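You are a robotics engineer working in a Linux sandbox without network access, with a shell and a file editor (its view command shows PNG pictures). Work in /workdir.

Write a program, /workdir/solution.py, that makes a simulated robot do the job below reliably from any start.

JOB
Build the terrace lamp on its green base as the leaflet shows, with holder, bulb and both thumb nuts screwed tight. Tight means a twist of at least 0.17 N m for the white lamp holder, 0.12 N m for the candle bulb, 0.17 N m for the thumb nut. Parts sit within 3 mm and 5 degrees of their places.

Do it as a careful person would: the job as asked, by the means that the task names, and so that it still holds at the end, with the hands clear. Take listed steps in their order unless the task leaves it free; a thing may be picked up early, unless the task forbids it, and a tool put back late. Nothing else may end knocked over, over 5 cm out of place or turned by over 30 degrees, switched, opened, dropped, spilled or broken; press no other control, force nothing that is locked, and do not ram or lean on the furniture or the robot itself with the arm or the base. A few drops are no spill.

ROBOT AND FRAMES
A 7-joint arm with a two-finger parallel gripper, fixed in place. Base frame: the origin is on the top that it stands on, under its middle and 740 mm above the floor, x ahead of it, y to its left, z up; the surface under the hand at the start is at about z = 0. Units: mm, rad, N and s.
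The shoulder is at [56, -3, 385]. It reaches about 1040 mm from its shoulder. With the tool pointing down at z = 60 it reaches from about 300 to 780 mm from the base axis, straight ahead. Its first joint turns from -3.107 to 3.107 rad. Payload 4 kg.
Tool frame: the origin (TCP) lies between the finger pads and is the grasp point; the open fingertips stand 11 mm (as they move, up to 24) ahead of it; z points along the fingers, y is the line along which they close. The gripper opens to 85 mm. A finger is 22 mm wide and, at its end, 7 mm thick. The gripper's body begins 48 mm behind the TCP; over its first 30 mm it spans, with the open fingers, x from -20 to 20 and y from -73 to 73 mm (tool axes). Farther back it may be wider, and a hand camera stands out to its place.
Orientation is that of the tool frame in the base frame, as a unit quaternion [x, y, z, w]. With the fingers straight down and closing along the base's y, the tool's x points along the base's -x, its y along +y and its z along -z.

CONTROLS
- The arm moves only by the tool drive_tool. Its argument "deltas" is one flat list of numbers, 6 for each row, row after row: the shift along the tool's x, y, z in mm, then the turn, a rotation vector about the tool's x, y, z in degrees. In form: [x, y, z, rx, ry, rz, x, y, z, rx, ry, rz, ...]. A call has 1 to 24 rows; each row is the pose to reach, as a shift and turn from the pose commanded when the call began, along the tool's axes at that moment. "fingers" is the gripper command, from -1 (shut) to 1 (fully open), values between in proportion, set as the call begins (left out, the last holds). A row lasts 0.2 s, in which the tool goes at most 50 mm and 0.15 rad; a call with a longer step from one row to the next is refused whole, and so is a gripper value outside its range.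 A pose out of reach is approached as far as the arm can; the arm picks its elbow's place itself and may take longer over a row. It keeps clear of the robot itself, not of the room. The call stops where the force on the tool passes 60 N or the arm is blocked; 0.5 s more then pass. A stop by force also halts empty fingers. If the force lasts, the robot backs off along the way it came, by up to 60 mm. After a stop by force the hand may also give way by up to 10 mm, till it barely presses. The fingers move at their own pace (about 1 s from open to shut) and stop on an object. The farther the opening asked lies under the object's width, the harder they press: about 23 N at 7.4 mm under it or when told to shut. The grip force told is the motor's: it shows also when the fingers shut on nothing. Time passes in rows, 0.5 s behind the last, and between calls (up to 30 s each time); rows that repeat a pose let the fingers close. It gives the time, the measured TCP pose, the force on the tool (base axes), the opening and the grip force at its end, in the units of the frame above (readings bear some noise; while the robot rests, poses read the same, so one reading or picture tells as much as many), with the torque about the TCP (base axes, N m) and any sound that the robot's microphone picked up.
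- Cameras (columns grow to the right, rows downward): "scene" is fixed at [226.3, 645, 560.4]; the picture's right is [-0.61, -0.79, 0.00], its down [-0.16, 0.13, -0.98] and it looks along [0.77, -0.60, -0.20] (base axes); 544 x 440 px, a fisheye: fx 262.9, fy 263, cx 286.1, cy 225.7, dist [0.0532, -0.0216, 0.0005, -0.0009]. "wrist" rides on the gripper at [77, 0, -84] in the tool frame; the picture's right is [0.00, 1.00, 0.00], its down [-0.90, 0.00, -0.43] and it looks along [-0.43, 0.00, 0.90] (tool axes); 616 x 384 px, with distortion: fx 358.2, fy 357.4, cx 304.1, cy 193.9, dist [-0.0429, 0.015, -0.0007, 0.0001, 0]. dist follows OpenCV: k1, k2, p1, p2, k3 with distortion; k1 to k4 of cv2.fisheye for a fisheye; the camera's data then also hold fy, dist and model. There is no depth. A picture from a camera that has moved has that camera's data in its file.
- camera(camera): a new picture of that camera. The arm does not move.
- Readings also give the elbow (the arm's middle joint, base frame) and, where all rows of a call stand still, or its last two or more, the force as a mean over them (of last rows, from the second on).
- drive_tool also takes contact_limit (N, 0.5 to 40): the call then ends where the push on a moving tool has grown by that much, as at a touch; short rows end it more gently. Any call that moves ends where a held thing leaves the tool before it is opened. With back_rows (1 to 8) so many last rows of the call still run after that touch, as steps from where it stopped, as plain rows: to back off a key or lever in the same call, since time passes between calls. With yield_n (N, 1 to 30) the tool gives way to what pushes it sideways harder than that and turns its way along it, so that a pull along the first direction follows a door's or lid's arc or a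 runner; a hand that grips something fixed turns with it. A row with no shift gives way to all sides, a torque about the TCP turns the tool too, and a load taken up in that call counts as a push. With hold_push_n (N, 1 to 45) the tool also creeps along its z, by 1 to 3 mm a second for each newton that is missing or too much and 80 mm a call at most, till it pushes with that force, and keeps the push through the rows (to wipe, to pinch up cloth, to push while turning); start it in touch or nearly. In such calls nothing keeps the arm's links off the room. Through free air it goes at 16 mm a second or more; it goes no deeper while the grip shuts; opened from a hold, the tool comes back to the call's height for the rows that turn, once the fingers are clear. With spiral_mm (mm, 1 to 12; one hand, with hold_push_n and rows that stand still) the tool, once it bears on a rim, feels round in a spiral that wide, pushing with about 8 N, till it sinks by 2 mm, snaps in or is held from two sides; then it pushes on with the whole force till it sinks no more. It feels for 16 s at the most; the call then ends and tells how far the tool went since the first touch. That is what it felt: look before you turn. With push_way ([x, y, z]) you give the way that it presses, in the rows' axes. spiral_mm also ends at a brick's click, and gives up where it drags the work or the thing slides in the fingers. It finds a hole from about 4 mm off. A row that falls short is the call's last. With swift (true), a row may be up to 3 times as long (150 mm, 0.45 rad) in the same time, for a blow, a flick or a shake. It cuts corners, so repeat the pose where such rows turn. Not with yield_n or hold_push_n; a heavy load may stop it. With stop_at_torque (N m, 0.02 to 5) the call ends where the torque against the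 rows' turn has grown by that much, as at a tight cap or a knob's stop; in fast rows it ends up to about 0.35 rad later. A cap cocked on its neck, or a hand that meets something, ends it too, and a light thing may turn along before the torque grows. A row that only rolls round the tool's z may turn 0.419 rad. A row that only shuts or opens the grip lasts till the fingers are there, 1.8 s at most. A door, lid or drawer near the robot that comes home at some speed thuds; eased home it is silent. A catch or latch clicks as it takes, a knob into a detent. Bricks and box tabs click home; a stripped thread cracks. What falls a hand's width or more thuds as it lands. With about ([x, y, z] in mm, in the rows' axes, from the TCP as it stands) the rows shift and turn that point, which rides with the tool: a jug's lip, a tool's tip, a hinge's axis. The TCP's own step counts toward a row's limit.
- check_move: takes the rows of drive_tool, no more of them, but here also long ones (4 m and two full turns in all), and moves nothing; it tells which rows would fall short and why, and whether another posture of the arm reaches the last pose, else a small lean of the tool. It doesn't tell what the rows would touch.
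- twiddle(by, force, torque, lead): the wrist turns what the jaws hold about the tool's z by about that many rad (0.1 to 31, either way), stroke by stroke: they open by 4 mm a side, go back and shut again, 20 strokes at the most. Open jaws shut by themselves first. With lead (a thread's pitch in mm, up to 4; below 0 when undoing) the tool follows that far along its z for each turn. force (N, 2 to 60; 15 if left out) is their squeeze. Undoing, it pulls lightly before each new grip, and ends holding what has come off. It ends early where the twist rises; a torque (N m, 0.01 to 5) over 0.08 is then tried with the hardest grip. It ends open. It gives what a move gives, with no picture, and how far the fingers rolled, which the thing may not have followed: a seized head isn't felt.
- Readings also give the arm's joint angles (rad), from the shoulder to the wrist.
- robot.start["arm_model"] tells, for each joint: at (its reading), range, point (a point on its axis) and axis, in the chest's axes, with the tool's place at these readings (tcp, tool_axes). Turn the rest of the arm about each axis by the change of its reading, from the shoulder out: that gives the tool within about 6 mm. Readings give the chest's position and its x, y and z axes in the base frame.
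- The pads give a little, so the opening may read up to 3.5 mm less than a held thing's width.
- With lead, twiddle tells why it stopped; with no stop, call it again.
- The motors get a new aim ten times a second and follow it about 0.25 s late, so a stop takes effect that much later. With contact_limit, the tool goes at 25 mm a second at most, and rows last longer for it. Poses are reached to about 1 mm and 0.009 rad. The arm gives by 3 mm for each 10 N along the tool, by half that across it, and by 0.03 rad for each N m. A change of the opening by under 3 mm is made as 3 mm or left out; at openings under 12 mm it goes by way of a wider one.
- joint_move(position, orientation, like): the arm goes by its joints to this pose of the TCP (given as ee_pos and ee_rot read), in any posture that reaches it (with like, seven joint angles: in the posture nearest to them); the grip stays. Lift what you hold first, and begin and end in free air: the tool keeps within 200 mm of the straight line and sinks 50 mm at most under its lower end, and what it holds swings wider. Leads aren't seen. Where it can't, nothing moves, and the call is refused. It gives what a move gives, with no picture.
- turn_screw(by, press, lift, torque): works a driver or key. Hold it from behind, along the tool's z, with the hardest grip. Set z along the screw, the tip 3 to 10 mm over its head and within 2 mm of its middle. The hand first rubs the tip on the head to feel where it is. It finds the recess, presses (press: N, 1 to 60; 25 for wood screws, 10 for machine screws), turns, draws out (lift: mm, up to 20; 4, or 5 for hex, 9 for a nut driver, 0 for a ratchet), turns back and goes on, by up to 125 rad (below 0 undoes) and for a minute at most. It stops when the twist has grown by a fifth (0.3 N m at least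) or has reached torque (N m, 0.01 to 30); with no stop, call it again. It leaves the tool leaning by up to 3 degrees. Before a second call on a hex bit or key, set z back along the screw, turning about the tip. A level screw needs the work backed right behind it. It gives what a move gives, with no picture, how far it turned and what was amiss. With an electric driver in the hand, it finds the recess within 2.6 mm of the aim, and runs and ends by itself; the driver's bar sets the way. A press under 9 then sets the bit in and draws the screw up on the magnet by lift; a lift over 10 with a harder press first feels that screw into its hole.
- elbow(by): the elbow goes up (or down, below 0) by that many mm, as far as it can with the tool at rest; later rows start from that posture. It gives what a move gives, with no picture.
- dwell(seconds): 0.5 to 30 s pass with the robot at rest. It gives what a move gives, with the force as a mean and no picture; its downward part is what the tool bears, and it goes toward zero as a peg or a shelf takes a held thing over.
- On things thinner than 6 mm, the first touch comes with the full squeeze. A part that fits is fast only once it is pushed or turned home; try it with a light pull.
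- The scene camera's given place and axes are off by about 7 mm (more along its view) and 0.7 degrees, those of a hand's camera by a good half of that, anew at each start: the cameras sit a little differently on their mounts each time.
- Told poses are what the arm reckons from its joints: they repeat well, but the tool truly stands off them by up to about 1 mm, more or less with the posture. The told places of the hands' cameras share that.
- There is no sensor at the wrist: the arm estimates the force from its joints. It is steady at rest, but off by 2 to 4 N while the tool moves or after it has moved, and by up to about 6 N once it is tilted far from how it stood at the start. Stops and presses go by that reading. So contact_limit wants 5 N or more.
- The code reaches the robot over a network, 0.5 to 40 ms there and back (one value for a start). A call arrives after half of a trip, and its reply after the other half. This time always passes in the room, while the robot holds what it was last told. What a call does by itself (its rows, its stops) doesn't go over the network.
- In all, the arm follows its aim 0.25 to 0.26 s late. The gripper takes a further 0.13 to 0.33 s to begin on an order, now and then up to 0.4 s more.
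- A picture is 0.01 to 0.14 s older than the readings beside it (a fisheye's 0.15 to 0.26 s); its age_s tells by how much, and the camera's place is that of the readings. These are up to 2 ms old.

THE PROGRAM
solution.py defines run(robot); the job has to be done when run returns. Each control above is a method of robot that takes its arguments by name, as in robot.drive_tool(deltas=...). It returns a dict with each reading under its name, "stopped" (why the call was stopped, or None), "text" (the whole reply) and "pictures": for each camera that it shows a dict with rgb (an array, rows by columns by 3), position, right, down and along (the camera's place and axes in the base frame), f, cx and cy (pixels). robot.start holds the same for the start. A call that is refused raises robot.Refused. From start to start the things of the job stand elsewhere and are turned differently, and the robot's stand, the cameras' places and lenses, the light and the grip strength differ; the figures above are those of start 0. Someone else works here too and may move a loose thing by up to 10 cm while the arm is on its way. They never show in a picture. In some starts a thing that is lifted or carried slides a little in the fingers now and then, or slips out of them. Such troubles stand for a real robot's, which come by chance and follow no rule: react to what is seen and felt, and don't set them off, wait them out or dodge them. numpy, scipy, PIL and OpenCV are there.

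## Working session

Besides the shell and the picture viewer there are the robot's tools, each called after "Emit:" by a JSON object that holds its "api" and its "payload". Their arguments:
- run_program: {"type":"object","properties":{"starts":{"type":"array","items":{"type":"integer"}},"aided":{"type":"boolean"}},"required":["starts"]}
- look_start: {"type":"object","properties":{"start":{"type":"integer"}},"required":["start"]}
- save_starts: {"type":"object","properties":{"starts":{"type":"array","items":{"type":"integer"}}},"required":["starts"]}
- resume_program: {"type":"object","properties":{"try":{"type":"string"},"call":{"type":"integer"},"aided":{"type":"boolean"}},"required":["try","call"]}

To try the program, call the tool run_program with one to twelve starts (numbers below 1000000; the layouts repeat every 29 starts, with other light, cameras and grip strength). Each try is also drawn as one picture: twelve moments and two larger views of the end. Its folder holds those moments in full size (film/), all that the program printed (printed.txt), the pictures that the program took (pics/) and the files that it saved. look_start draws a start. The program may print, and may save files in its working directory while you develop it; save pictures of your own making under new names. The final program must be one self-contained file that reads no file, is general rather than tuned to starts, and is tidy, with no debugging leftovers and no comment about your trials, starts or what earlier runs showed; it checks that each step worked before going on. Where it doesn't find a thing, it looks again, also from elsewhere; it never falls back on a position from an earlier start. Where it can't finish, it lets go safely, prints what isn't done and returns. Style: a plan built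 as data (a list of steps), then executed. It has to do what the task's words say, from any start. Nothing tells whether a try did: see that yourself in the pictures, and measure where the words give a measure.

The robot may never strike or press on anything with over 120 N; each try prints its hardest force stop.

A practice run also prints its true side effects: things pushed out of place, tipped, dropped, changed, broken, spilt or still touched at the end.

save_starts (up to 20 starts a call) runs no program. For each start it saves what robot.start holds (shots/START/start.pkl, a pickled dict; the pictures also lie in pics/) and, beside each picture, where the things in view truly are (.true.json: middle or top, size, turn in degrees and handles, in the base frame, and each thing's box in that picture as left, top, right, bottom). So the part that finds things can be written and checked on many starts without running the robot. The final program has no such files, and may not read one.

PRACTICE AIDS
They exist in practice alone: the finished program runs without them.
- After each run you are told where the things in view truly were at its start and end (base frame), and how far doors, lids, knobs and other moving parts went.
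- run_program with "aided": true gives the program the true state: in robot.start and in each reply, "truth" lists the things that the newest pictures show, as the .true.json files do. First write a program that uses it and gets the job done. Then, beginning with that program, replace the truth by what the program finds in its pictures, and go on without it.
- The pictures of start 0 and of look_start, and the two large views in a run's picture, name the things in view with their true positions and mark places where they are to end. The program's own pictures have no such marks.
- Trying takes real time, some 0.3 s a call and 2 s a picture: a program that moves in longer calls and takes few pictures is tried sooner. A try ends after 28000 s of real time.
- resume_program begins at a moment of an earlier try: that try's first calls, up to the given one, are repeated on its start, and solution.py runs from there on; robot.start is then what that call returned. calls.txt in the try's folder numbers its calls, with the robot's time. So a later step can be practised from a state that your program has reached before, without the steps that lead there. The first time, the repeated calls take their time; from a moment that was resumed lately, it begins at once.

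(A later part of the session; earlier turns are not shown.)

```bash
cd /workdir; cat tmp/src/c_see.py
```

```text
# ---------------------------------------------------------------- seeing

class Camera:
    """The hand's camera: its lens, its colour balance and its place on the hand."""

    def __init__(self, picture, tool):
        self.focal = np.array([picture['f'], picture.get('fy', picture['f'])])
        self.centre = np.array([picture['cx'], picture['cy']])
        self.distortion = np.array(picture.get('dist', np.zeros(5)), float)
        self.told_mount = inv(tool) @ self.told_pose(picture)
        self.mount = self.told_mount
        self.tints = []

    @staticmethod
    def told_pose(picture):
        axes = np.column_stack([picture['right'], picture['down'], picture['along']])
        return from_vector(np.r_[picture['position'], Rotation.from_matrix(axes).as_rotvec()])

    def pixels(self, points):
        """Where points given in the camera's frame show in a straightened picture."""
        return points[..., :2] / np.maximum(points[..., Z:], 15) * self.focal + self.centre

    def develop(self, picture):
        """The picture without distortion, scaled so that the table is about (1, 1, 1)."""
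        matrix = np.diag(np.r_[self.focal, 1])
        matrix[:2, 2] = self.centre
        rgb = cv2.undistort(np.asarray(picture['rgb'], np.float32), matrix, self.distortion)
        middle = np.median(rgb[:len(rgb) * 2 // 3].reshape(-1, 3), axis=0)
        self.tints = [*self.tints, middle / middle.mean()][:7]
        table = np.median(self.tints, axis=0) * middle.mean()
        return cv2.GaussianBlur(rgb / table.astype(np.float32), (0, 0), 0.6)


class View:
    """A picture, with the hand's pose and opening when it was taken."""

    def __init__(self, camera, picture, opening):
        self.camera, self.opening = camera, opening
        self.rgb = camera.develop(picture)
        self.tool = camera.told_pose(picture) @ inv(camera.told_mount)

    @property
    def pose(self):
        return self.tool @ self.camera.mount

    def pixels(self, points):
        return self.camera.pixels(apply(inv(self.pose), points))

    def point_at(self, pixel, height):
        """The point at that height which shows at the pixel."""
        ray = self.pose[:3, :3] @ np.r_[(pixel - self.camera.centre) / self.camera.focal, 1]
        return self.pose[:3, 3] + ray * (height - self.pose[Z, 3]) / ray[Z]

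    def coarseness(self, point):
        """How many mm of the table a pixel spans at that point."""
        way = self.pose[:3, 3] - point
        return way @ way / max(way[Z], 1) / self.camera.focal[0]

    def open_to_view(self, hiding=(), fingers=True):
        """A mask of the picture without the fingers and without the given clouds of points."""
        mask = np.zeros(self.rgb.shape[:2], np.uint8)
        boxes = [apply(self.tool, box_points(*box[:3])) for box in finger_boxes(self.opening)]
        for points in [*hiding, *(boxes if fingers else ())]:
            cv2.fillConvexPoly(mask, cv2.convexHull(self.pixels(points).round().astype(np.int32)), 1)
        return 1 - cv2.dilate(mask, np.ones((5, 5)))


def sample(image, pixels):
    """The image's values at an array of pixels; 0 outside it."""
    grid = pixels.reshape(len(pixels), -1, 2).astype(np.float32)
    values = cv2.remap(image, grid, None, cv2.INTER_LINEAR)
    return values.reshape(pixels.shape[:-1] + image.shape[2:])


def standing_out(step, total, colours):
    """How much one side of a border has of the expected colours, from the sides' difference and sum."""
    level = (step * colours).sum(-1)
    plain = np.broadcast_to(~colours.any(-1), level.shape)
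    grey = step[plain].mean(-1)
    hue = ((step[plain] - grey[:, None]) ** 2).sum(-1)
    level[plain] = np.sqrt(4 * grey ** 2 + 16 * hue) / (0.4 * total[plain].mean(-1) + 0.2)
    return level


class Border:
    """The polygon that a patch makes in a picture, with samples spread along it."""

    def __init__(self, patch, project, density):
        corners = project(patch.points)
        order = cv2.convexHull(corners.astype(np.float32), returnPoints=False)[:, 0]
        order = np.r_[order, order[0]]
        sides = np.diff(corners[order], axis=0)
        lengths = np.linalg.norm(sides, axis=1) + 1e-9
        self.outward = sides[:, ::-1] * (1, -1) / lengths[:, None]
        self.offsets = (self.outward * corners[order[:-1]]).sum(1)
        run, count = np.r_[0, np.cumsum(lengths)], patch.samples * density
        at = (np.arange(count) + 0.5) * run[-1] / count
        self.points = np.stack([np.interp(at, run, values) for values in patch.points[order].T], -1)
        self.pixels = project(self.points)
        self.normals = self.outward[np.searchsorted(run, at) - 1]

    def holds(self, pixels):
        return (pixels @ self.outward.T - self.offsets).max(1) < -0.5


@dataclass
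class Outline:
    """Samples along a thing's borders: points on it, outward normals in the picture, colours."""
    points: np.ndarray
    normals: np.ndarray
    colours: np.ndarray


@dataclass
class Sight:
    """Patches to be matched in the part of a view that `mask` leaves open."""
    view: View
    patches: list
    mask: np.ndarray
    any_colour: bool = False    # for a thing in the hand's shadow, or before an unknown ground

    def outline(self, pose, density=1):
        """The outline that the patches have at `pose`, which is in the camera's frame."""
        eye = inv(pose)[Z, 3]
        patches = [patch for patch in self.patches if patch.facing * (eye - patch.points[0, Z]) >= 0]
        borders = [Border(patch, lambda points: self.view.camera.pixels(apply(pose, points)), density)
                   for patch in patches]
        pieces = []
        for i, (patch, border) in enumerate(zip(patches, borders)):
            covers = [borders[i - 1]] if patch.merges else []
            covers += [borders[j] for j in range(i + 1, len(borders)) if not patches[j].hole]
            shown = np.ones(len(border.points), bool)
            for cover in covers:
                shown &= ~cover.holds(border.pixels)
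            colour = ANY_COLOUR if self.any_colour else patch.colour
            pieces.append((border.points[shown], border.normals[shown], np.tile(colour, (shown.sum(), 1))))
        return Outline(*map(np.concatenate, zip(*pieces)))

    def contrast(self, pose, shifts, grain):
        """For each shift of `pose`: how well the outline shows, and how much of it is in view."""
        to_camera = inv(self.view.pose)
        outline = self.outline(to_camera @ pose)
        points = apply(to_camera @ pose, outline.points) + (shifts @ to_camera[:3, :3].T)[:, None]
        pixels = self.view.camera.pixels(points)
        across = outline.normals * max(grain * self.view.camera.focal[0] / np.median(points[..., Z]), 1.5)
        inside, outside = sample(self.view.rgb, pixels - across), sample(self.view.rgb, pixels + across)
        step = standing_out(inside - outside, inside + outside, outline.colours)
        seen = sample(self.mask, pixels - across) & sample(self.mask, pixels + across)
        return (np.tanh(step * 1.5) * seen).mean(1), seen.mean(1)

    def share(self, pose):
        """How much of the outline at `pose` is in view."""
        return self.contrast(pose, np.zeros((1, 3)), 2.5)[1][0]

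    def edges(self, pose, reach):
        """The outline at `pose`, the pixels of the edges found near it, and their weights."""
        outline = self.outline(pose, density=4)
        pixels = self.view.camera.pixels(apply(pose, outline.points))
        offsets = np.arange(-reach - 2, reach + 2.1, 0.5)
        lines = pixels[:, None] + outline.normals[:, None] * offsets[:, None]
        profile = sample(self.view.rgb, lines)
        fall = standing_out(-2 * gaussian_filter1d(profile, 1.2, axis=1, order=1, mode='nearest'),
                            2 * gaussian_filter1d(profile, 10, axis=1, mode='nearest'), outline.colours[:, None])
        peaks = (fall >= np.roll(fall, 1, 1)) & (fall > np.roll(fall, -1, 1)) & (np.abs(offsets) <= reach)
        merit = np.where(peaks & (sample(self.mask, lines) > 0), fall / (1 + (offsets / reach) ** 2), 0)
        rows, best = np.arange(len(fall)), merit.argmax(1).clip(1, len(offsets) - 2)
        before, top, after = (fall[rows, best + i] for i in (-1, 0, 1))
        offset = offsets[best] + 0.25 * np.clip((after - before) / np.maximum(2 * top - before - after, 1e-6), -1, 1)
        weights = np.clip(merit.max(1) * 5 - 0.2, 0, 1)
        return outline, pixels + outline.normals * offset[:, None], weights


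def sharpness(sights, pose):
    """The share of the outline in view that lies within a pixel or so of an edge."""
    hits = seen = 0
    for sight in sights:
        local = inv(sight.view.pose) @ pose
        outline, found, weights = sight.edges(local, 3)
        pixels = sight.view.camera.pixels(apply(local, outline.points))
        hits += weights @ np.exp(-((pixels - found) ** 2).sum(1))
        seen += sample(sight.mask, pixels[None]).sum()
    return hits / max(seen, 40)


def ripple(views, kind, pose):
    """How strongly the ridges of a thing's thread show."""
    if kind.ridges is None:
        return 0.0
    lines = [sample(view.rgb, view.pixels(apply(pose, kind.ridges))).mean(-1) for view in views]
    return np.median(np.abs(np.diff(lines, 2)), axis=-1).max(-1).mean()


def middle_of(patches, pose):
    return apply(pose, np.concatenate([patch.points for patch in patches])).mean(0)


def score(sights, pose, shifts=np.zeros((1, 3)), grain=2.5):
    """Near 1 where the whole outline shows as it should, near 0 where nothing of it does."""
    shown, seen = np.sum([sight.contrast(pose, shifts, grain) for sight in sights], axis=0)
    return shown / (0.7 * seen + 0.3 * np.maximum(seen, 1))


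def search(sights, guess, radius, turns=(0.0,), grain=2.5, axes=np.eye(4)):
    """The best pose got by turning `guess` about the axes' z and sliding it across that, and its score."""
    steps = np.arange(-int(radius / grain), int(radius / grain) + 1) * grain
    shifts = np.array([(x, y) for x in steps for y in steps if np.hypot(x, y) <= radius]) @ axes[:3, :2].T
    pivot, found = moved_to(axes, middle_of(sights[0].patches, guess)), []
    for angle in turns:
        pose = pivot @ turn(Z, angle) @ inv(pivot) @ guess
        scores = score(sights, pose, shifts, grain)
        found.append((shift(*shifts[scores.argmax()]) @ pose, scores.max()))
    return max(found, key=lambda item: item[1])


def align(sights, placing, spread, reaches, start=0.0):
    """The numbers, of prior deviations `spread`, for which the sights' outlines lie on edges.

    `placing` turns the numbers into a pose in the camera's frame for each sight."""
    spread = np.asarray(spread, float)
    numbers = start / spread

    def misses(values):
        return np.concatenate([((sight.view.camera.pixels(apply(pose, outline.points)) - found)
                                * outline.normals).sum(1)
                               for sight, pose, (outline, found, _) in zip(sights, placing(values * spread), marks)])

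    for reach in reaches:
        marks = [sight.edges(pose, reach) for sight, pose in zip(sights, placing(numbers * spread))]
        weights = np.concatenate([mark[2] for mark in marks])
        miss = misses(numbers)
        slopes = np.stack([(misses(numbers + step) - miss) / 1e-3 for step in np.eye(len(spread)) * 1e-3], 1)
        change = np.zeros(len(spread))
        for tolerance in np.geomspace(reach, reach / 5, 6):
            trust = 0.25 * weights / (1 + ((miss + slopes @ change) / tolerance) ** 2) ** 2
            change = -np.linalg.solve(slopes.T * trust @ slopes + np.eye(len(spread)), slopes.T * trust @ miss + numbers)
        numbers += change
    return numbers * spread


def fit(sights, guess, spread, reaches=(5, 3, 2, 2), axes=np.eye(4)):
    """The pose near `guess` that fits the edges; `spread` is along and about the given axes."""
    def pose_for(numbers):
        return pivot @ from_vector(numbers) @ inv(pivot) @ guess

    pivot = moved_to(axes, middle_of(sights[0].patches, guess))
    cameras = [inv(sight.view.pose) for sight in sights]
    return pose_for(align(sights, lambda numbers: [camera @ pose_for(numbers) for camera in cameras], spread, reaches))


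def track(sight, gripped):
    """The pose of a thing in the fingers: close to `gripped`, unless it has clearly slid or tipped."""
    def pose_for(numbers):
        return pads @ from_vector(numbers) @ inv(pads) @ gripped

    def fitted(spread, start=0.0):
        return pose_for(align([sight], lambda numbers: [to_camera @ pose_for(numbers)], spread, (4, 3, 2, 2), start))

    pads, to_camera = sight.view.tool @ shift(z=fingertip(sight.view.opening) - 8), inv(sight.view.pose)
    slides, starts = box_points((-7, 7), (0, 0), (-7, 7), spacing=1), []
    for tip in box_points((-0.07, 0.07), (-0.07, 0.07), (0, 0), spacing=0.07) @ (inv(pads) @ gripped)[:3, :3].T:
        merits = score([sight], pose_for(np.r_[0, 0, 0, tip]), slides @ pads[:3, :3].T, 0.9)
        merits -= 0.001 * (slides ** 2).sum(1) + 1.2 * tip @ tip
        starts.append((merits.max(), np.r_[slides[merits.argmax()], tip]))
    starts.sort(key=lambda item: -item[0])
    poses = [fitted([1, 0.3, 1, 0.02, 0.02, 0.02])]
    poses += [fitted([2, 0.5, 2, 0.05, 0.05, 0.05], start) for _, start in starts[:3]]
    return poses[np.argmax([score([sight], pose, grain=0.5)[0] for pose in poses] + np.array([0.1, 0, 0, 0]))]


def blobs(sight, kind, count):
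    """The places in a view that most look like a thing of that kind from afar."""
    colour, radius, height = kind.blob
    view = sight.view
    size = 0.6 * radius * view.camera.focal[0] / (view.pose[Z, 3] - height)
    level, mask = (view.rgb @ colour).astype(np.float32), sight.mask.astype(np.float32)
    near, far = (cv2.GaussianBlur(level * mask, (0, 0), s) / (cv2.GaussianBlur(mask, (0, 0), s) + 1e-3)
                 for s in (size, 2 * size))
    response = (near - far) * mask
    rows, columns = np.nonzero((response >= cv2.dilate(response, np.ones((9, 9)))) & (response > 0.01))
    return [view.point_at(np.array([columns[i], rows[i]]), height)
            for i in np.argsort(-response[rows, columns])[:count]]


def finger_patches(opening, rounding=5.0, dz=-0.3, dy=0.0, pad=2.0, back=7.0, length=37.5):
    """The dark pads and the light sides of the plates behind them, in the tool frame."""
    y, z = opening / 2 + dy, fingertip(opening) + dz
    corner = [(11 - rounding + rounding * np.cos(a), z - rounding + rounding * np.sin(a)) for a in rad([0, 22, 45, 68, 90])]
    face = [(side * x, height) for x, height in [(11, z - length), *corner] for side in (1, -1)]
    return [patch for side in (1, -1) for patch in (
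        Patch(box_points((11, 11), (side * (y + pad), side * (y + back)), (z - length, z - rounding)), WHITE, 10),
        Patch(np.array([(x, side * (y + depth), height) for x, height in face for depth in (0, pad)]), -WHITE, 12))]


def calibrate(camera, base_sights, finger_sights, base):
    """Puts the camera's place on the hand right, by the base and the fingers; gives the base's pose."""
    def placing(numbers):
        to_camera = inv(camera.mount @ from_vector(numbers[:6]))
        return ([to_camera @ inv(sight.view.tool) @ base @ from_vector(numbers[6:]) for sight in base_sights]
                + [to_camera] * len(finger_sights))

    spread = [4, 4, 5, 0.012, 0.012, 0.012, 8, 8, 0.3, 0.001, 0.001, 0.02]
    numbers = align(base_sights + finger_sights, placing, spread, (24, 14, 8, 5, 3, 2, 2))
    camera.mount = camera.mount @ from_vector(numbers[:6])
    return base @ from_vector(numbers[6:])
```

```bash
cd /workdir; cat tmp/src/d_arm.py tmp/src/e_scene.py
```

```text
# ---------------------------------------------------------------- the arm

class Arm:
    """The robot's controls, in terms of poses."""

    def __init__(self, robot):
        self.robot, self.kinematics = robot, Kinematics(robot.start)
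        self.note(robot.start)
        self.camera = Camera(robot.start['pictures']['wrist'], self.pose)

    def note(self, reply):
        """Takes in a reply's readings; gives why the call was stopped, or None."""
        self.pose = from_vector(np.r_[reply['ee_pos'], Rotation.from_quat(reply['ee_rot']).as_rotvec()])
        self.joints, self.opening = np.array(reply['joint angles']), reply['width']
        return reply.get('stopped')

    def wait(self):
        self.note(self.robot.dwell(seconds=0.5))

    def look(self):
        self.wait()
        view = View(self.camera, self.robot.camera(camera='wrist')['pictures']['wrist'], self.opening)
        self.pose = view.tool
        return view

    def rows(self, way, count, **options):
        """Shifts and turns the tool by the vector `way`, in equal rows."""
        rows = np.outer(np.arange(1, count + 1) / count, np.r_[way[:3], np.degrees(way[3:])])
        return self.note(self.robot.drive_tool(deltas=rows.ravel().tolist(), **options))

    def grip(self, opening):
        self.rows(np.zeros(6), 1, fingers=min(2 * opening / FULL_OPENING - 1, 1.0))

    def drive(self, goal, step=25.0, **options):
        """Goes in a straight line, by about `step` a row."""
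        way = to_vector(inv(self.pose) @ goal)
        count = max(np.linalg.norm(way[:3]) / step, np.linalg.norm(way[3:]) / 0.08)
        return self.rows(way, min(int(count) + 1, 24), **options)

    def swing(self, joints, halvings=3):
        """Goes by the joints; a way that is refused is tried in halves."""
        goal = self.kinematics.forward(joints)[0]
        try:
            return self.note(self.robot.joint_move(
                position=goal[:3, 3].tolist(), orientation=Rotation.from_matrix(goal[:3, :3]).as_quat().tolist(),
                like=joints.tolist()))
        except self.robot.Refused as refusal:
            if not halvings:
                return str(refusal)
        return self.swing((self.joints + joints) / 2, halvings - 1) or self.swing(joints, halvings - 1)

    def revolve(self, pivot, angle):
        """Turns the hand about the vertical through the point `pivot`."""
        return self.rows(np.r_[0, 0, 0, angle * self.pose[Z, :3]], int(abs(angle) / rad(16)) + 1,
                         about=apply(inv(self.pose), pivot)[0].tolist(), swift=True)

    def twiddle(self, angle, pitch, torque):
        return self.note(self.robot.twiddle(by=angle, lead=pitch, torque=torque))


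# ---------------------------------------------------------------- what is where

MATCH = 0.62        # the score from which an outline counts as seen
WORKSPACE = 520.0   # how far from the base the parts are looked for
AMPLE = 12.0        # spare room beyond which more does not matter


@dataclass(eq=False)
class Thing:
    kind: Kind
    pose: np.ndarray
    loose: bool = False     # it lies on the table, where someone may move it
    lost: bool = False      # it is no longer where it was

    @property
    def middle(self):
        return middle_of(self.kind.patches, self.pose)

    @property
    def clouds(self):
        return [apply(self.pose, cloud) for cloud in self.kind.clouds]


def yaw_span(kind, pose):
    """The range of turns about the vertical to search, for a thing that rests like this."""
    return 2 * np.pi if abs(pose[Z, Z]) < 0.8 else kind.period


def settle(sights, kind, guess, reaches=(4, 3, 2, 2)):
    """Fits a thing that keeps its height and its slant."""
    return fit(sights, guess, [3, 3, 0.01, 1e-4, 1e-4, 0.08 if yaw_span(kind, guess) else 1e-4], reaches)


class Scene:
    """The things known so far."""

    def __init__(self):
        self.things = [Thing(STAND, np.eye(4))]

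    def add(self, kind, pose, loose=False):
        self.things.append(Thing(kind, pose, loose))
        return self.things[-1]

    def shown(self):
        return [thing for thing in self.things if thing.kind.patches and not thing.lost]

    def sight(self, view, thing, any_colour=False):
        """A thing in a view, without what stands in front of it."""
        eye, foot = view.pose[:3, 3], apply(thing.pose, thing.kind.hull)[:, Z].min()
        depth = np.linalg.norm(thing.middle - eye)
        fronts = [cloud for other in self.shown() if other is not thing for cloud in other.clouds
                  if cloud[:, Z].max() > foot + 3 and np.linalg.norm(cloud.mean(0) - eye) < depth
                  and apply(inv(view.pose), cloud)[:, Z].max() > 15]
        return Sight(view, thing.kind.patches, view.open_to_view(fronts), any_colour)

    def find(self, kind, views, near, radius):
        """The pose of a thing of that kind which is not yet known, or None."""
        known = [cloud for thing in self.shown() for cloud in thing.clouds]
        sights = [Sight(view, kind.patches, view.open_to_view(known)) for view in views]
        size = kind.blob[1]
        grain, found = max(size / 9, 2.5), []
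        for sight in sights:
            places = [place for place in blobs(sight, kind, 4) if np.linalg.norm((place - near)[:2]) < radius]
            for place, rest in product(places, kind.rests):
                turns = np.arange(0, yaw_span(kind, rest) + 1e-3, rad(7.5))
                pose, value = search([sight], shift(*place[:2]) @ rest, 0.8 * size, turns, grain)
                if value > 0.3:
                    pose = settle(sights, kind, pose)
                    found.append((score(sights, pose)[0], pose))
        found = [(value + sharpness(sights, pose), pose) for value, pose in found if value > MATCH]
        return max(found, key=lambda item: item[0])[1] if found else None

    def refresh(self, view, radius=150):
        """Follows the loose things, the lost ones within `radius`; gives the set of those that it saw."""
        seen = set()
        for thing in [thing for thing in self.things if thing.loose]:
            sight = self.sight(view, thing)
            if not thing.lost and view.coarseness(thing.middle) < 2 and sight.share(thing.pose) > 0.55:
                pose = settle([sight], thing.kind, search([sight], thing.pose, 6, grain=2)[0])
                thing.lost = score([sight], pose)[0] < 0.5
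                if not thing.lost:
                    thing.pose = pose
                    seen.add(thing)
        for thing in [thing for thing in self.things if thing.lost]:
            pose = self.find(thing.kind, [view], thing.middle, radius)
            if pose is not None:
                thing.pose, thing.lost = pose, False
                seen.add(thing)
        return seen

    def spare(self, points, rooms, without=()):
        """For each cloud of points and each thing: how much more room there is than is asked."""
        rooms, spares = np.broadcast_to(rooms, points.shape[:-1]), []
        for thing in self.things:
            if thing not in without and not thing.lost:
                local = apply(inv(thing.pose), points)
                margin = rooms[..., None] + AMPLE
                near = ((local > thing.kind.hull.min(0) - margin) & (local < thing.kind.hull.max(0) + margin)).all(-1)
                spare = np.full(rooms.shape, AMPLE)
                spare[near] = np.min([solid.distance(local[near]) for solid in thing.kind.solids], 0) - rooms[near]
                spares.append(spare.min(-1, initial=AMPLE))
        return np.stack(spares, -1)
```

```bash
cd /workdir; cat tmp/src/f_plan.py tmp/src/h_plan.py
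```

```text
# ---------------------------------------------------------------- choosing grips and ways

SPINS = turn(Z, rad(np.arange(0, 360, 15)))
NOTCH = rad(5)
NO_POINTS = np.zeros((0, 3))
HOVER = 150.0       # the height that the hand and its load keep between places


@dataclass(frozen=True)
class Grip:
    """How the pads take an upright part."""
    height: float       # of the gripped spot, over the part's foot
    inset: float        # of that spot from the fingertips
    edge: float         # of that spot from the lower edge of leaning pads
    width: float        # of the part there
    opening: float      # of the fingers before they shut
    standoff: float     # how far back along the fingers the hand is clear of the part
    leans: tuple        # in degrees, the best first
    asides: tuple = (0.0,)

    def holds(self):
        """The tool's poses in the part's frame, and what each costs."""
        poses = [shift(y=aside, z=self.height) @ pointing(0, rad(lean))
                 @ shift(np.sign(lean) * (11 - self.edge), 0, self.inset - fingertip(self.width))
                 for lean in self.leans for aside in self.asides]
        return np.array(poses), 0.2 * (np.arange(len(poses)) // len(self.asides))


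class Planner:
    """Judges poses and ways of the hand by reach and by room."""

    def __init__(self, kinematics, scene):
        self.kinematics, self.scene = kinematics, scene

    def spare(self, joints, opening, without=(), load=NO_POINTS, floor=-1.5):
        """For each posture: the spare room over the height `floor` (first) and toward each thing."""
        tool, wrist, elbow = self.kinematics.forward(joints)
        hand, rooms = hand_points(round(opening))
        forearm = np.moveaxis(np.linspace(wrist, elbow, 6), 0, -2)
        points = np.concatenate([apply(tool, np.r_[hand, load]), forearm], -2)
        rooms = np.r_[rooms, np.full(len(load), 8.0), np.full(6, 55.0)]
        table = (points[..., Z] - floor - rooms).min(-1, keepdims=True, initial=AMPLE)
        return np.concatenate([table, self.scene.spare(points, rooms, without)], -1)

    def cost(self, paths, opening, without=()):
        """For each path of tool poses: how cramped and awkward it is; infinite if it can't be taken."""
        joints, fine = self.kinematics.follow(paths)
        joints, costs = joints[fine], np.full(fine.shape, np.inf)
        spare = self.spare(joints, opening, without).min(-2)
        awkward = (0.15 * twist(joints) + 0.3 * np.exp(-(joints[..., 5] / 0.3) ** 2)
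                   + 0.3 * (joints[..., 3] - 1.4) ** 4 + 8 * np.abs(paths[fine][..., Z, Y])).max(-1)
        cramped = ((1 - spare[:, 1:] / AMPLE) ** 2).sum(-1)
        costs[fine] = np.where(spare.min(-1) >= 0, awkward + cramped, np.inf)
        return costs

    def hover(self, tool, load=NO_POINTS, level=HOVER):
        """The pose raised until the hand and its load are above `level`."""
        lowest = apply(tool, np.r_[hand_points(40)[0], load])[..., Z].min(-1)
        return self.kinematics.raised(tool, np.maximum(level - lowest, 0))

    def entry_cost(self, tools, grip, without=()):
        """The cost of reaching each pose from above and then along the open fingers."""
        ready = tools @ shift(z=-grip.standoff)
        inward = [self.hover(ready), self.kinematics.raised(ready, 35)]
        inward += [tools @ shift(z=-grip.standoff * part) for part in (1, 0.6, 0.3, 0)]
        return self.cost(np.stack(inward, -3), grip.opening, without)

    def visit_cost(self, tools, grip, without=()):
        """The cost of reaching each pose and leaving it upward with a load."""
        upward = [self.kinematics.raised(tools, height) for height in (0, 20, 50, 100, HOVER)]
        return (self.entry_cost(tools, grip, without) + self.cost(np.stack(upward, -3), grip.width, without)) / 2

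    def hold_for(self, thing, grip, place, under=()):
        """The best pose of the tool on the thing by which it can also be set at `place`, or None."""
        holds, costs = grip.holds()
        holds = SPINS @ holds[:, None]
        taking = self.visit_cost(thing.pose @ holds, grip, [thing, *under] if thing.pose[Z, 3] > 35 else [thing])
        if np.isinf(taking.min()):
            return None
        setting = self.visit_cost(place @ holds, grip, [thing, *under])
        alike = len(turns_alike(thing.kind))
        total = costs[:, None] + taking + np.tile(setting.reshape(len(holds), alike, -1).min(1), alike)
        return holds.reshape(-1, 4, 4)[total.argmin()] if np.isfinite(total.min()) else None

    def free_places(self, thing, spots):
        """Poses in which the thing could rest on the spots with room round it, the roomiest spots first."""
        level = thing.kind.rests[0]
        turns = SPINS[::3] if yaw_span(thing.kind, level) else SPINS[:1]
        reach = np.linalg.norm(apply(level, thing.kind.hull)[:, :2], axis=1).max()
        rooms = np.array([[self.scene.spare(spot[None] + (0, 0, 5), reach + room, [thing]).min() > 0
                           for room in (15, 35, 60, 90)] for spot in spots]).sum(1)
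        return [shift(*spots[i]) @ spin @ level for i in np.argsort(-rooms, kind='stable')[:4] if rooms[i] for spin in turns]

    def relay_for(self, thing, part, spots, place, under):
        """A grip, a hold and a place on the table from which the thing can be taken to `place`."""
        places, start = self.free_places(thing, spots), thing.pose
        for stop in places:
            thing.pose = stop
            onward = self.hold_for(thing, part.grip, place, under)
            thing.pose = start
            for grip in (part.grip, *part.other_grips) if onward is not None else ():
                hold = self.hold_for(thing, grip, stop)
                if hold is not None:
                    return grip, hold, stop
        raise Trouble(f'the hand has no room to take the {thing.kind.name}')

    def stroke_for(self, thing, grip):
        """A pose of the tool on a nut, and how far the hand can turn it clockwise from there."""
        holds, costs = grip.holds()
        holds = turn(Z, np.arange(72) * NOTCH) @ holds[:, None]
        tools = thing.pose @ holds
        staying = self.cost(tools[..., None, :, :], grip.opening, [thing])
        entering = np.full(staying.shape, np.inf)
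        entering[np.isfinite(staying)] = self.entry_cost(tools[np.isfinite(staying)], grip, [thing])
        options = []
        for count in (4, 5, 6, 8, 10, 12, 15, 18):
            arcs, cramped = ([np.roll(values, i, 1) for i in range(count + 1)] for values in (tools, staying))
            total = costs[:, None] + entering + np.max(cramped, 0) + 60 / count
            total[~self.kinematics.follow(np.stack(arcs, -3))[1]] = np.inf
            options.append((total.min(), holds.reshape(-1, 4, 4)[total.argmin()], count * NOTCH))
        total, hold, arc = min(options, key=lambda option: option[0])
        if not np.isfinite(total):
            raise Trouble(f'the hand has no room to turn the {thing.kind.name}')
        return hold, arc

    def route(self, pose, joints, goal, opening, without=(), load=NO_POINTS):
        """Postures that lead to the goal by the lowest way that is clear, else by the clearest."""
        routes = []
        for level in (0, 200, 260, 330, 400):
            stops = [joints]
            for stop in (self.hover(pose, load, level), self.hover(goal, load, level), goal):
                if apart(stop, pose) > 1 or stop is goal:
                    end = np.clip(self.kinematics.inverse(stop)[0], *self.kinematics.limits)
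                    change = np.abs(end - stops[-1])
                    if change.max() > 1e-3:
                        stops += list(np.linspace(stops[-1], end, int(change[:6].max() / 0.9) + 2)[1:])
            path = np.concatenate([np.linspace(a, b, 14)[1:] for a, b in zip(stops, stops[1:] + stops[-1:])])
            spare = self.spare(path, opening, without, load, HOVER - 25).min(-1)
            routes.append((spare.min() - min(spare[0], spare[-1], 8), stops[1:]))
            if routes[-1][0] >= -0.5:
                break
        return max(routes, key=lambda item: item[0])[1]


def turns_alike(kind):
    """The turns about its axis that leave a thing as it is."""
    return SPINS[::round(kind.period / rad(15)) or 1]


# ---------------------------------------------------------------- the plan

ACROSS = (-100, 100, -85, 85, -115, 115, -130, 130)
HOLDER_GRIP = Grip(24, 8, 11, 29, 44, 55, (0, 15, -15, 30, -30, 45))
NUT_GRIP = Grip(9, 4.8, 4.8, 24, 33, 55, (25, 20, 35, -20, -25, -35, 15, -15, 45, 52))
CENTRING_GRIP = Grip(5, 4, 4, 56, 78, 55, (48, 42, 55))
NUT_THREAD = Thread(1.0, 6.5, 0.22, NUT_GRIP)

THE_HOLDER = Part(HOLDER, HOLDER_GRIP, (80, 54), 41, 36.5, Thread(1.5, 3, 0.22, HOLDER_GRIP))
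THE_BULB = Part(BULB, Grip(47, 8, 11, 34.5, 46, 65, (-45, -55, -65, -35, -75, 65, 75)), (100, 73), 58, 50,
                Thread(2.8, 3, 0.16, Grip(46, 15, 11, 34.5, 50, 65, (0,))),
                other_grips=(Grip(47, 8, 11, 34.5, 44, 55, ACROSS), Grip(56, 8, 11, 33.5, 42, 55, ACROSS),
                             Grip(6, 4, 11, 13.5, 22, 55, ACROSS)))
THE_GASKET = Part(GASKET, Grip(3, 3.2, 3.2, 5.6, 14, 55, (40, 50, 30, 58, 20), (26, -26)), (140,), 125, 36)
THE_GLASS = Part(LAMP_GLASS, Grip(66, 16, 11, 54.4, 72, 85, (0, 15, -15, 30, -30, 45)), (160, 140, 60), 41, 41)
THE_GUARD = Part(GUARD, Grip(122, 6, 6, 23.7, 40, 55, (0, 15, -15, 30, -30, 45)), (160, 100, 64), 46, 46)
FIRST_NUT, SECOND_NUT = (Part(NUT, NUT_GRIP, (85, 64), 56.5, 50, NUT_THREAD, x) for x in STUDS)

PLAN = [
    ('find the base and the parts', Builder.survey),
    ('set the holder on the base', Builder.mount, THE_HOLDER),
    ('screw the holder tight', Builder.screw_from_above, THE_HOLDER),
    ('set the bulb in the holder', Builder.mount, THE_BULB),
    ('screw the bulb tight', Builder.screw_from_above, THE_BULB),
    ('lay the gasket round the collar', Builder.mount, THE_GASKET),
    ('stand the glass on the gasket', Builder.mount, THE_GLASS),
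    ('put the guard over the glass and the studs', Builder.mount, THE_GUARD),
    ('set the first thumb nut on its stud', Builder.mount, FIRST_NUT),
    ('screw the first thumb nut tight', Builder.screw_from_the_side, FIRST_NUT),
    ('set the second thumb nut on its stud', Builder.mount, SECOND_NUT),
    ('screw the second thumb nut tight', Builder.screw_from_the_side, SECOND_NUT),
    ('take the hand away', Builder.stand_back),
]


def run(robot):
    builder = Builder(robot)
    for number, (text, action, *parts) in enumerate(PLAN):
        trouble = builder.attempt(action, *parts)
        if trouble:
            builder.attempt(Builder.give_up)
            print(f'Could not {text}: {trouble}.')
            print('Not done:', '; '.join(step[0] for step in PLAN[number:]))
            return
    print('The lamp is built.')
```

```bash
cd /workdir; cat tmp/src/g_job.py
```

```text
# ---------------------------------------------------------------- doing the job

@dataclass(frozen=True)
class Thread:
    pitch: float
    turns: float        # from resting on the thread to being home
    torque: float       # to tighten with, a margin over what is asked
    grip: Grip


@dataclass(frozen=True, eq=False)
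class Part:
    """A part of the lamp and its way onto the base. Heights are those of its foot."""
    kind: Kind
    grip: Grip
    looks: tuple        # where the hand stops to look on the way down
    release: float      # where it is let go
    seat: float         # where it ends
    thread: Thread = None
    x: float = 0.0
    other_grips: tuple = ()     # for moving it to a free spot, where it can't be taken for mounting


@dataclass
class Load:
    thing: Thing
    grip: Grip
    gripped: np.ndarray     # the thing's pose in the tool frame when the fingers shut
    pose: np.ndarray        # the same, as last seen


TRIES = 8
MISSES = [(0, 0), (0, 0), (1.5, 0), (-1.5, 0), (0, 1.5), (0, -1.5)]


def expect_no(stop):
    if stop:
        raise Trouble(stop)


class Builder:
    """The actions that the plan is made of."""

    def __init__(self, robot):
        self.arm, self.scene = Arm(robot), Scene()
        self.kinematics = self.arm.kinematics
        self.planner = Planner(self.kinematics, self.scene)
        self.base = None
        self.surveyed_base = None   # the base's pose, from all views of the survey
        self.front = None           # the same, with its y toward the leaflet
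        self.load = None
        self.engaged = None         # the grip in use while the empty fingers are close to something
        self.mounted = {}           # the thing for each part that is on the base

    # moving about

    def load_points(self):
        return apply(self.load.pose, self.load.thing.kind.hull) if self.load else NO_POINTS

    def move(self, goal, **options):
        expect_no(self.arm.drive(goal, **options))

    def rise(self):
        self.move(self.planner.hover(self.arm.pose, self.load_points()))

    def travel(self, goal):
        arm, carried = self.arm, [self.load.thing] if self.load else []
        for joints in self.planner.route(arm.pose, arm.joints, goal, arm.opening, carried, self.load_points()):
            expect_no(arm.swing(joints))

    def overview(self, azimuth, lean):
        """A view of the table from high up, or None if the hand has no room there."""
        joints = np.array([np.clip(azimuth, rad(-125), rad(70)), 0.12, 0, 1.65, 0, np.pi - 1.77 - lean, 0])
        if self.planner.spare(joints, self.arm.opening).min() < 0:
            return None
        self.travel(self.kinematics.forward(joints)[0])
        return self.arm.look()

    def overviews(self, sides, lean):
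        """Views from high up, turned by `sides` from the base's direction."""
        azimuth = bearing(self.base.pose[:3, 3] - self.kinematics.shoulder)
        return filter(None, (self.overview(azimuth + side, rad(lean)) for side in rad(sides)))

    def aiming_at(self, point, distance, lean=0.0):
        """The tool's poses all round a point from which the camera looks at it."""
        hand = SPINS @ pointing(0, lean)
        return shift(*point) @ hand @ inv(moved_to(np.eye(4), (CAMERA @ shift(z=distance))[:3, 3]))

    def views_of(self, point, distance):
        """Views of a point from one side after the other."""
        tools = np.concatenate([self.aiming_at(point, distance, rad(lean)) for lean in (0, 25, -20)])
        costs = self.planner.cost(tools[:, None], self.arm.opening) + np.repeat([0, 0.3, 0.3], len(SPINS))
        while np.isfinite(costs.min()):
            tool = tools[costs.argmin()]
            self.travel(tool)
            yield self.arm.look()
            costs[tools[:, :3, X] @ tool[:3, X] > 0.4] = np.inf

    # finding the things

    def survey(self):
        del self.scene.things[1:]
        views = [self.find_base(), *self.overviews([30, 0, -30], 12), *self.close_views()]
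        self.calibrate(views)
        self.find_leaflet(views)
        views += self.overviews([-30, 0, 30], 33)
        for kind in (GUARD, BLOCK, BATTEN, GASKET, HOLDER, NUT, NUT, BULB, LAMP_GLASS):
            pose, loose = self.scene.find(kind, views, self.base.middle, WORKSPACE), kind not in (BLOCK, BATTEN)
            if pose is not None:
                self.scene.add(kind, pose, loose)
            elif loose:
                self.scene.add(kind, self.front @ shift(y=-150), loose).lost = True

    def find_base(self):
        home = bearing(self.kinematics.wrist_of(self.arm.pose))
        self.move(self.planner.hover(self.arm.pose, level=390))
        for side in rad([0, 35, -35, 70, -70, 105, -105]):
            view = self.overview(home + side, rad(12))
            pose = view and self.scene.find(BASE, [view], self.kinematics.shoulder, 900)
            if pose is not None:
                self.base = self.scene.add(BASE, pose)
                return view
        raise Trouble('the green base is nowhere to be seen')

    def close_views(self):
        """Views of the base from four sides."""
        tools = self.aiming_at(self.base.pose[:3, 3], 300)
        joints, reached = self.kinematics.inverse(tools)
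        for roll in rad([135, 45, -45, -135]):
            self.travel(tools[np.where(reached, np.abs(joints[:, 6] - roll), np.inf).argmin()])
            yield self.arm.look()

    def calibrate(self, views):
        bases = [Sight(view, BASE.patches, view.open_to_view()) for view in views]
        bases = [sight for sight in bases if sight.share(self.base.pose) > 0.4]
        fingers = [Sight(view, finger_patches(view.opening), view.open_to_view(fingers=False)) for view in views]
        self.base.pose = self.surveyed_base = calibrate(self.arm.camera, bases, fingers, self.base.pose)
        if score(bases, self.base.pose, grain=1.5)[0] < MATCH:
            raise Trouble('the views of the green base do not agree')

    def find_leaflet(self, views):
        """The leaflet stands along one of the base's long sides, and the wall behind it."""
        sights = [Sight(view, LEAFLET.patches, view.open_to_view()) for view in views]
        guesses = [self.base.pose @ turn(Z, side) @ shift(x, 180) for side in (0, np.pi) for x in (-150, 0, 150)]
        found = [search(sights, guess, 100, rad(np.arange(-12, 13, 3)), 10) for guess in guesses]
        best = int(np.argmax([value for _, value in found]))
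        leaflet = self.scene.add(LEAFLET, fit(sights, found[best][0], [10, 10, 1, 1e-4, 1e-4, 0.05], (10, 6, 4, 3)))
        if score(sights, leaflet.pose)[0] < 0.4:
            raise Trouble('the leaflet is nowhere to be seen')
        back = apply(inv(guesses[best]) @ leaflet.pose, box_points((-210, 210), (195, 195), (0, 0)))[:, Y].max()
        self.scene.add(WALL, guesses[best] @ shift(y=back))
        self.front = moved_to(guesses[best], self.base.pose[:3, 3])

    def seek(self, thing):
        """Looks for a thing round where it last was, then all over the table."""
        self.arm.grip(FULL_OPENING)
        for view in chain(self.views_of(thing.middle * (1, 1, 0), 450),
                          self.overviews([45, 15, -15, -45], 5), self.overviews([-45, -15, 15, 45], 28)):
            self.scene.refresh(view, WORKSPACE)
            if not thing.lost:
                return
        raise Trouble(f'the {thing.kind.name} is nowhere to be seen')

    def examine(self, thing):
        """Tells from close by how a thing lies that can rest in more than one way."""
        views = list(islice(self.views_of(thing.middle, 240), 2))
        thing.lost = True
        pose = self.scene.find(thing.kind, views, thing.middle, 150)
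        if pose is None:
            raise Trouble(f'the {thing.kind.name} is not where it was')
        thing.pose, thing.lost = pose, False

    def watch(self):
        """Looks at the loose things; gives those that were seen, unless one has been moved."""
        before = {thing: thing.middle for thing in self.scene.shown()}
        seen = self.scene.refresh(self.arm.look())
        for thing, middle in before.items():
            if thing.lost or np.linalg.norm(thing.middle - middle) > 8:
                raise Trouble(f'the {thing.kind.name} is not where it was')
        return seen

    def follow_base(self, view):
        """Takes the base's place from this view, so that the arm's errors in this posture cancel."""
        sight = self.scene.sight(view, self.base)
        pose = fit([sight], self.surveyed_base, [1, 1, 0.01, 1e-4, 1e-4, 0.004], (4, 3, 2, 2))
        for thing in self.mounted.values():
            thing.pose = pose @ inv(self.base.pose) @ thing.pose
        self.base.pose = pose

    # taking a part

    def place(self, part, height):
        return self.base.pose @ shift(x=part.x, z=height)

    def under(self, part):
        """The things on a part's own axis, which its grips are made to pass."""
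        return [thing for other, thing in self.mounted.items() if other.x == part.x]

    def spots(self):
        """Places on the table in front of the base."""
        return apply(self.front, box_points((-210, 210), (-130, -220), (0, 0), spacing=35))

    def reach(self, thing, hold, grip):
        """Brings the open fingers round a thing, looking twice on the way."""
        ready = hold @ shift(z=-grip.standoff)
        self.travel(self.planner.hover(thing.pose @ ready))
        self.arm.grip(grip.opening)
        self.watch()
        self.move(thing.pose @ ready)
        if not thing.loose:
            self.follow_base(self.arm.look())
        elif thing not in self.watch():
            thing.lost = True
            raise Trouble(f'the {thing.kind.name} is hidden from here')
        self.engaged = grip
        self.move(thing.pose @ hold @ shift(z=-25))
        self.move(thing.pose @ hold, step=3, contact_limit=10)

    def leave(self):
        """Opens the fingers and draws them back."""
        grip, self.engaged = self.engaged, None
        self.arm.grip(grip.opening)
        self.move(self.arm.pose @ shift(z=-grip.standoff), step=12)

    def holds(self, grip):
        return abs(self.arm.opening - grip.width) < 3

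    def shut(self, thing, grip):
        self.arm.grip(0)
        if not self.holds(grip):
            raise Trouble(f'the fingers missed the {thing.kind.name}')

    def lift(self, thing, hold, grip):
        self.reach(thing, hold, grip)
        self.shut(thing, grip)
        x, _, z = (inv(self.arm.pose) @ thing.pose)[:3, 3]
        gripped = moved_to(inv(hold), (x, inv(hold)[Y, 3], z))
        self.load, self.engaged, thing.loose = Load(thing, grip, gripped, gripped), None, False
        self.check_load()
        self.move(shift(z=20) @ self.arm.pose, step=7)
        self.rise()

    def take(self, part, thing):
        """Takes a thing so that it can be mounted, by way of a free spot if need be."""
        for other in self.scene.things:
            if other.lost:
                self.seek(other)
        if len(thing.kind.rests) > 1:
            self.examine(thing)
        place, under = self.place(part, part.release), self.under(part)
        hold = self.planner.hold_for(thing, part.grip, place, under)
        if hold is None:
            grip, hold, stop = self.planner.relay_for(thing, part, self.spots(), place, under)
            self.lift(thing, hold, grip)
            self.lay_down(stop)
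            return self.take(part, thing)
        self.lift(thing, hold, part.grip)

    def check_load(self):
        """Sees how the part sits in the fingers and where the base is."""
        view, load = self.arm.look(), self.load
        if not self.holds(load.grip):
            raise Trouble(f'the {load.thing.kind.name} has slipped out')
        load.thing.pose = view.tool @ load.pose
        load.thing.pose = track(self.scene.sight(view, load.thing, any_colour=True), view.tool @ load.gripped)
        load.pose = inv(view.tool) @ load.thing.pose
        self.follow_base(view)

    # setting it down

    def carry_over(self, places, under=(), height=0.0):
        """Carries the load to above the best of the places, and gives that place."""
        load = self.load
        tools = places @ inv(load.pose)
        costs = self.planner.visit_cost(tools, load.grip, [load.thing, *under])
        if np.isinf(costs.min()):
            raise Trouble(f'the hand has no room to set the {load.thing.kind.name} down')
        self.travel(self.planner.hover(self.kinematics.raised(tools[costs.argmin()], height), self.load_points()))
        self.check_load()
        return places[costs.argmin()]

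    def let_go(self):
        load, self.load = self.load, None
        load.thing.pose, load.thing.loose, self.engaged = self.arm.pose @ load.pose, True, load.grip
        self.leave()

    def lay_down(self, *places):
        """Puts the load on the table."""
        thing = self.load.thing
        place = self.carry_over(np.concatenate([place @ turns_alike(thing.kind) for place in places]))
        self.move(shift(z=15) @ place @ inv(self.load.pose), step=8, contact_limit=8)
        self.arm.drive(shift(z=-2) @ place @ inv(self.load.pose), step=0.8, contact_limit=5)
        self.let_go()
        thing.pose = place
        self.scene.refresh(self.arm.look())
        self.rise()

    def put_aside(self):
        self.lay_down(*self.planner.free_places(self.load.thing, self.spots()))

    def lower(self, part):
        """Brings the part in the hand down to where it is to be let go."""
        def tool_at(height, miss=(0, 0)):
            return self.place(part, height) @ shift(*miss) @ spin @ inv(self.load.pose)

        place = self.place(part, part.release)
        spin = inv(place) @ self.carry_over(place @ turns_alike(part.kind), self.under(part),
                                            part.looks[0] - part.release)
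        for height in part.looks:
            self.move(tool_at(height), step=8, contact_limit=8)
            self.check_load()
        for miss in MISSES:
            self.move(tool_at(part.looks[-1], miss))
            self.arm.drive(tool_at(part.release - 3, miss), step=0.8, contact_limit=6)
            self.check_load()
            if self.load.thing.pose[Z, 3] < part.release + 2:
                return
            self.move(tool_at(part.looks[-1]), step=4)
            self.check_load()
        raise Trouble(f'the {part.kind.name} does not go down to its place')

    def sits(self, part, height):
        """Whether the part is seen at that height, from where the hand is or else from other sides."""
        thing = self.mounted[part]
        thing.pose = self.place(part, height)

        def views():
            yield self.arm.look()
            self.rise()
            yield from self.views_of(thing.middle, 260)

        for view in views():
            self.follow_base(view)
            sight = self.scene.sight(view, thing, any_colour=part.kind in (BULB, LAMP_GLASS))
            pose = fit([sight], thing.pose, [0.7, 0.7, 4, 0.02, 0.02, 1e-4], (6, 4, 3, 2, 2))
            if sharpness([sight], pose) > 0.45 and apart(pose, thing.pose) < 2.5 and slant(pose) < rad(4):
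                self.rise()
                return True
        return False

    def accept(self, part, thing):
        """Counts the thing as mounted if it is seen in its place."""
        self.mounted[part], thing.loose, thing.lost = thing, False, False
        if not (self.sits(part, part.release if part.thread else part.seat)
                or part.kind is GASKET and self.centre(part)):
            self.mounted.pop(part).loose = True
        return part in self.mounted

    def mount(self, part):
        if self.load:
            self.put_aside()
        place = self.place(part, part.release)
        thing = min((thing for thing in self.scene.things if thing.loose and thing.kind is part.kind),
                    key=lambda thing: apart(thing.pose, place))
        if thing.lost and apart(thing.pose, place) < 30 and self.accept(part, thing):
            return
        self.take(part, thing)
        self.lower(part)
        self.let_go()
        if not self.accept(part, thing):
            raise Trouble(f'the {part.kind.name} is not seen in its place')

    def centre(self, part):
        """Closes the fingers round a ring that hangs on the collar, from one side after the other, till it drops."""
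        thing, grip = self.mounted[part], CENTRING_GRIP
        holds = (SPINS @ grip.holds()[0][:, None]).reshape(-1, 4, 4)
        costs = self.planner.entry_cost(thing.pose @ holds, grip, [thing])
        while np.isfinite(costs.min()):
            hold = holds[costs.argmin()]
            self.reach(thing, hold, grip)
            self.arm.grip(grip.width)
            self.leave()
            if self.sits(part, part.seat):
                return True
            costs[np.abs(holds[:, :3, Y] @ hold[:3, Y]) > 0.8] = np.inf
        return False

    # screwing

    def screw_from_above(self, part):
        thing, thread = self.mounted[part], part.thread
        holds = SPINS @ thread.grip.holds()[0][0]
        self.reach(thing, holds[self.planner.visit_cost(thing.pose @ holds, thread.grip, [thing]).argmin()], thread.grip)
        for turns in (thread.turns + 1, 1):
            stop = self.arm.twiddle(2 * np.pi * turns, thread.pitch, thread.torque)
            if stop:
                break
        self.leave()
        if 'rose to the torque' not in (stop or ''):
            raise Trouble(stop or f'the {part.kind.name} does not get tight')
        if not self.sits(part, part.seat):
            raise Trouble(f'the {part.kind.name} is not seen to be home')

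    def screw_from_the_side(self, part):
        """Turns a nut in strokes of the leaning hand, until the shut fingers are forced over its corners."""
        def stroke(pieces):
            self.shut(thing, grip)
            widths = [self.arm.opening]
            for _ in range(pieces):
                expect_no(self.arm.revolve(thing.pose[:3, 3], -arc / pieces))
                widths.append(self.arm.opening)
            self.arm.grip(grip.opening)
            expect_no(self.arm.revolve(thing.pose[:3, 3], arc))
            self.move(thing.pose @ hold)
            return (widths - np.minimum.accumulate(widths)).max()

        thing, grip = self.mounted[part], part.thread.grip
        thing.pose = self.place(part, part.seat)
        hold, arc = self.planner.stroke_for(thing, grip)
        self.reach(thing, hold, grip)
        for _ in range(int(2 * np.pi * part.thread.turns / arc)):
            stroke(1)
        tight = any(stroke(round(arc / NOTCH)) > 0.9 for _ in range(int(4 * np.pi / arc)))
        self.leave()
        if not tight:
            raise Trouble(f'the {part.kind.name} does not get tight')
        if not self.sits(part, part.seat):
            raise Trouble(f'the {part.kind.name} is not seen to be home')

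    def stand_back(self):
        self.rise()
        next(self.overviews([0, 30, -30], 12), None)

    # when something goes wrong

    def recover(self):
        """Gets the hand clear, and notes a load that is no longer in it."""
        self.arm.wait()
        if self.load and not self.holds(self.load.grip):
            thing = self.load.thing
            thing.loose, thing.lost, self.load = True, True, None
        if self.engaged:
            self.leave()
        self.rise()

    def attempt(self, action, *parts):
        """Does an action, trying again after a trouble; gives the last trouble if it never worked."""
        trouble = None
        for _ in range(TRIES):
            try:
                if trouble:
                    self.recover()
                return action(self, *parts)
            except Trouble as new_trouble:
                trouble = new_trouble
        return trouble

    def give_up(self):
        """Puts down what the hand holds and gets it clear."""
        self.recover()
        if self.load:
            self.put_aside()
```

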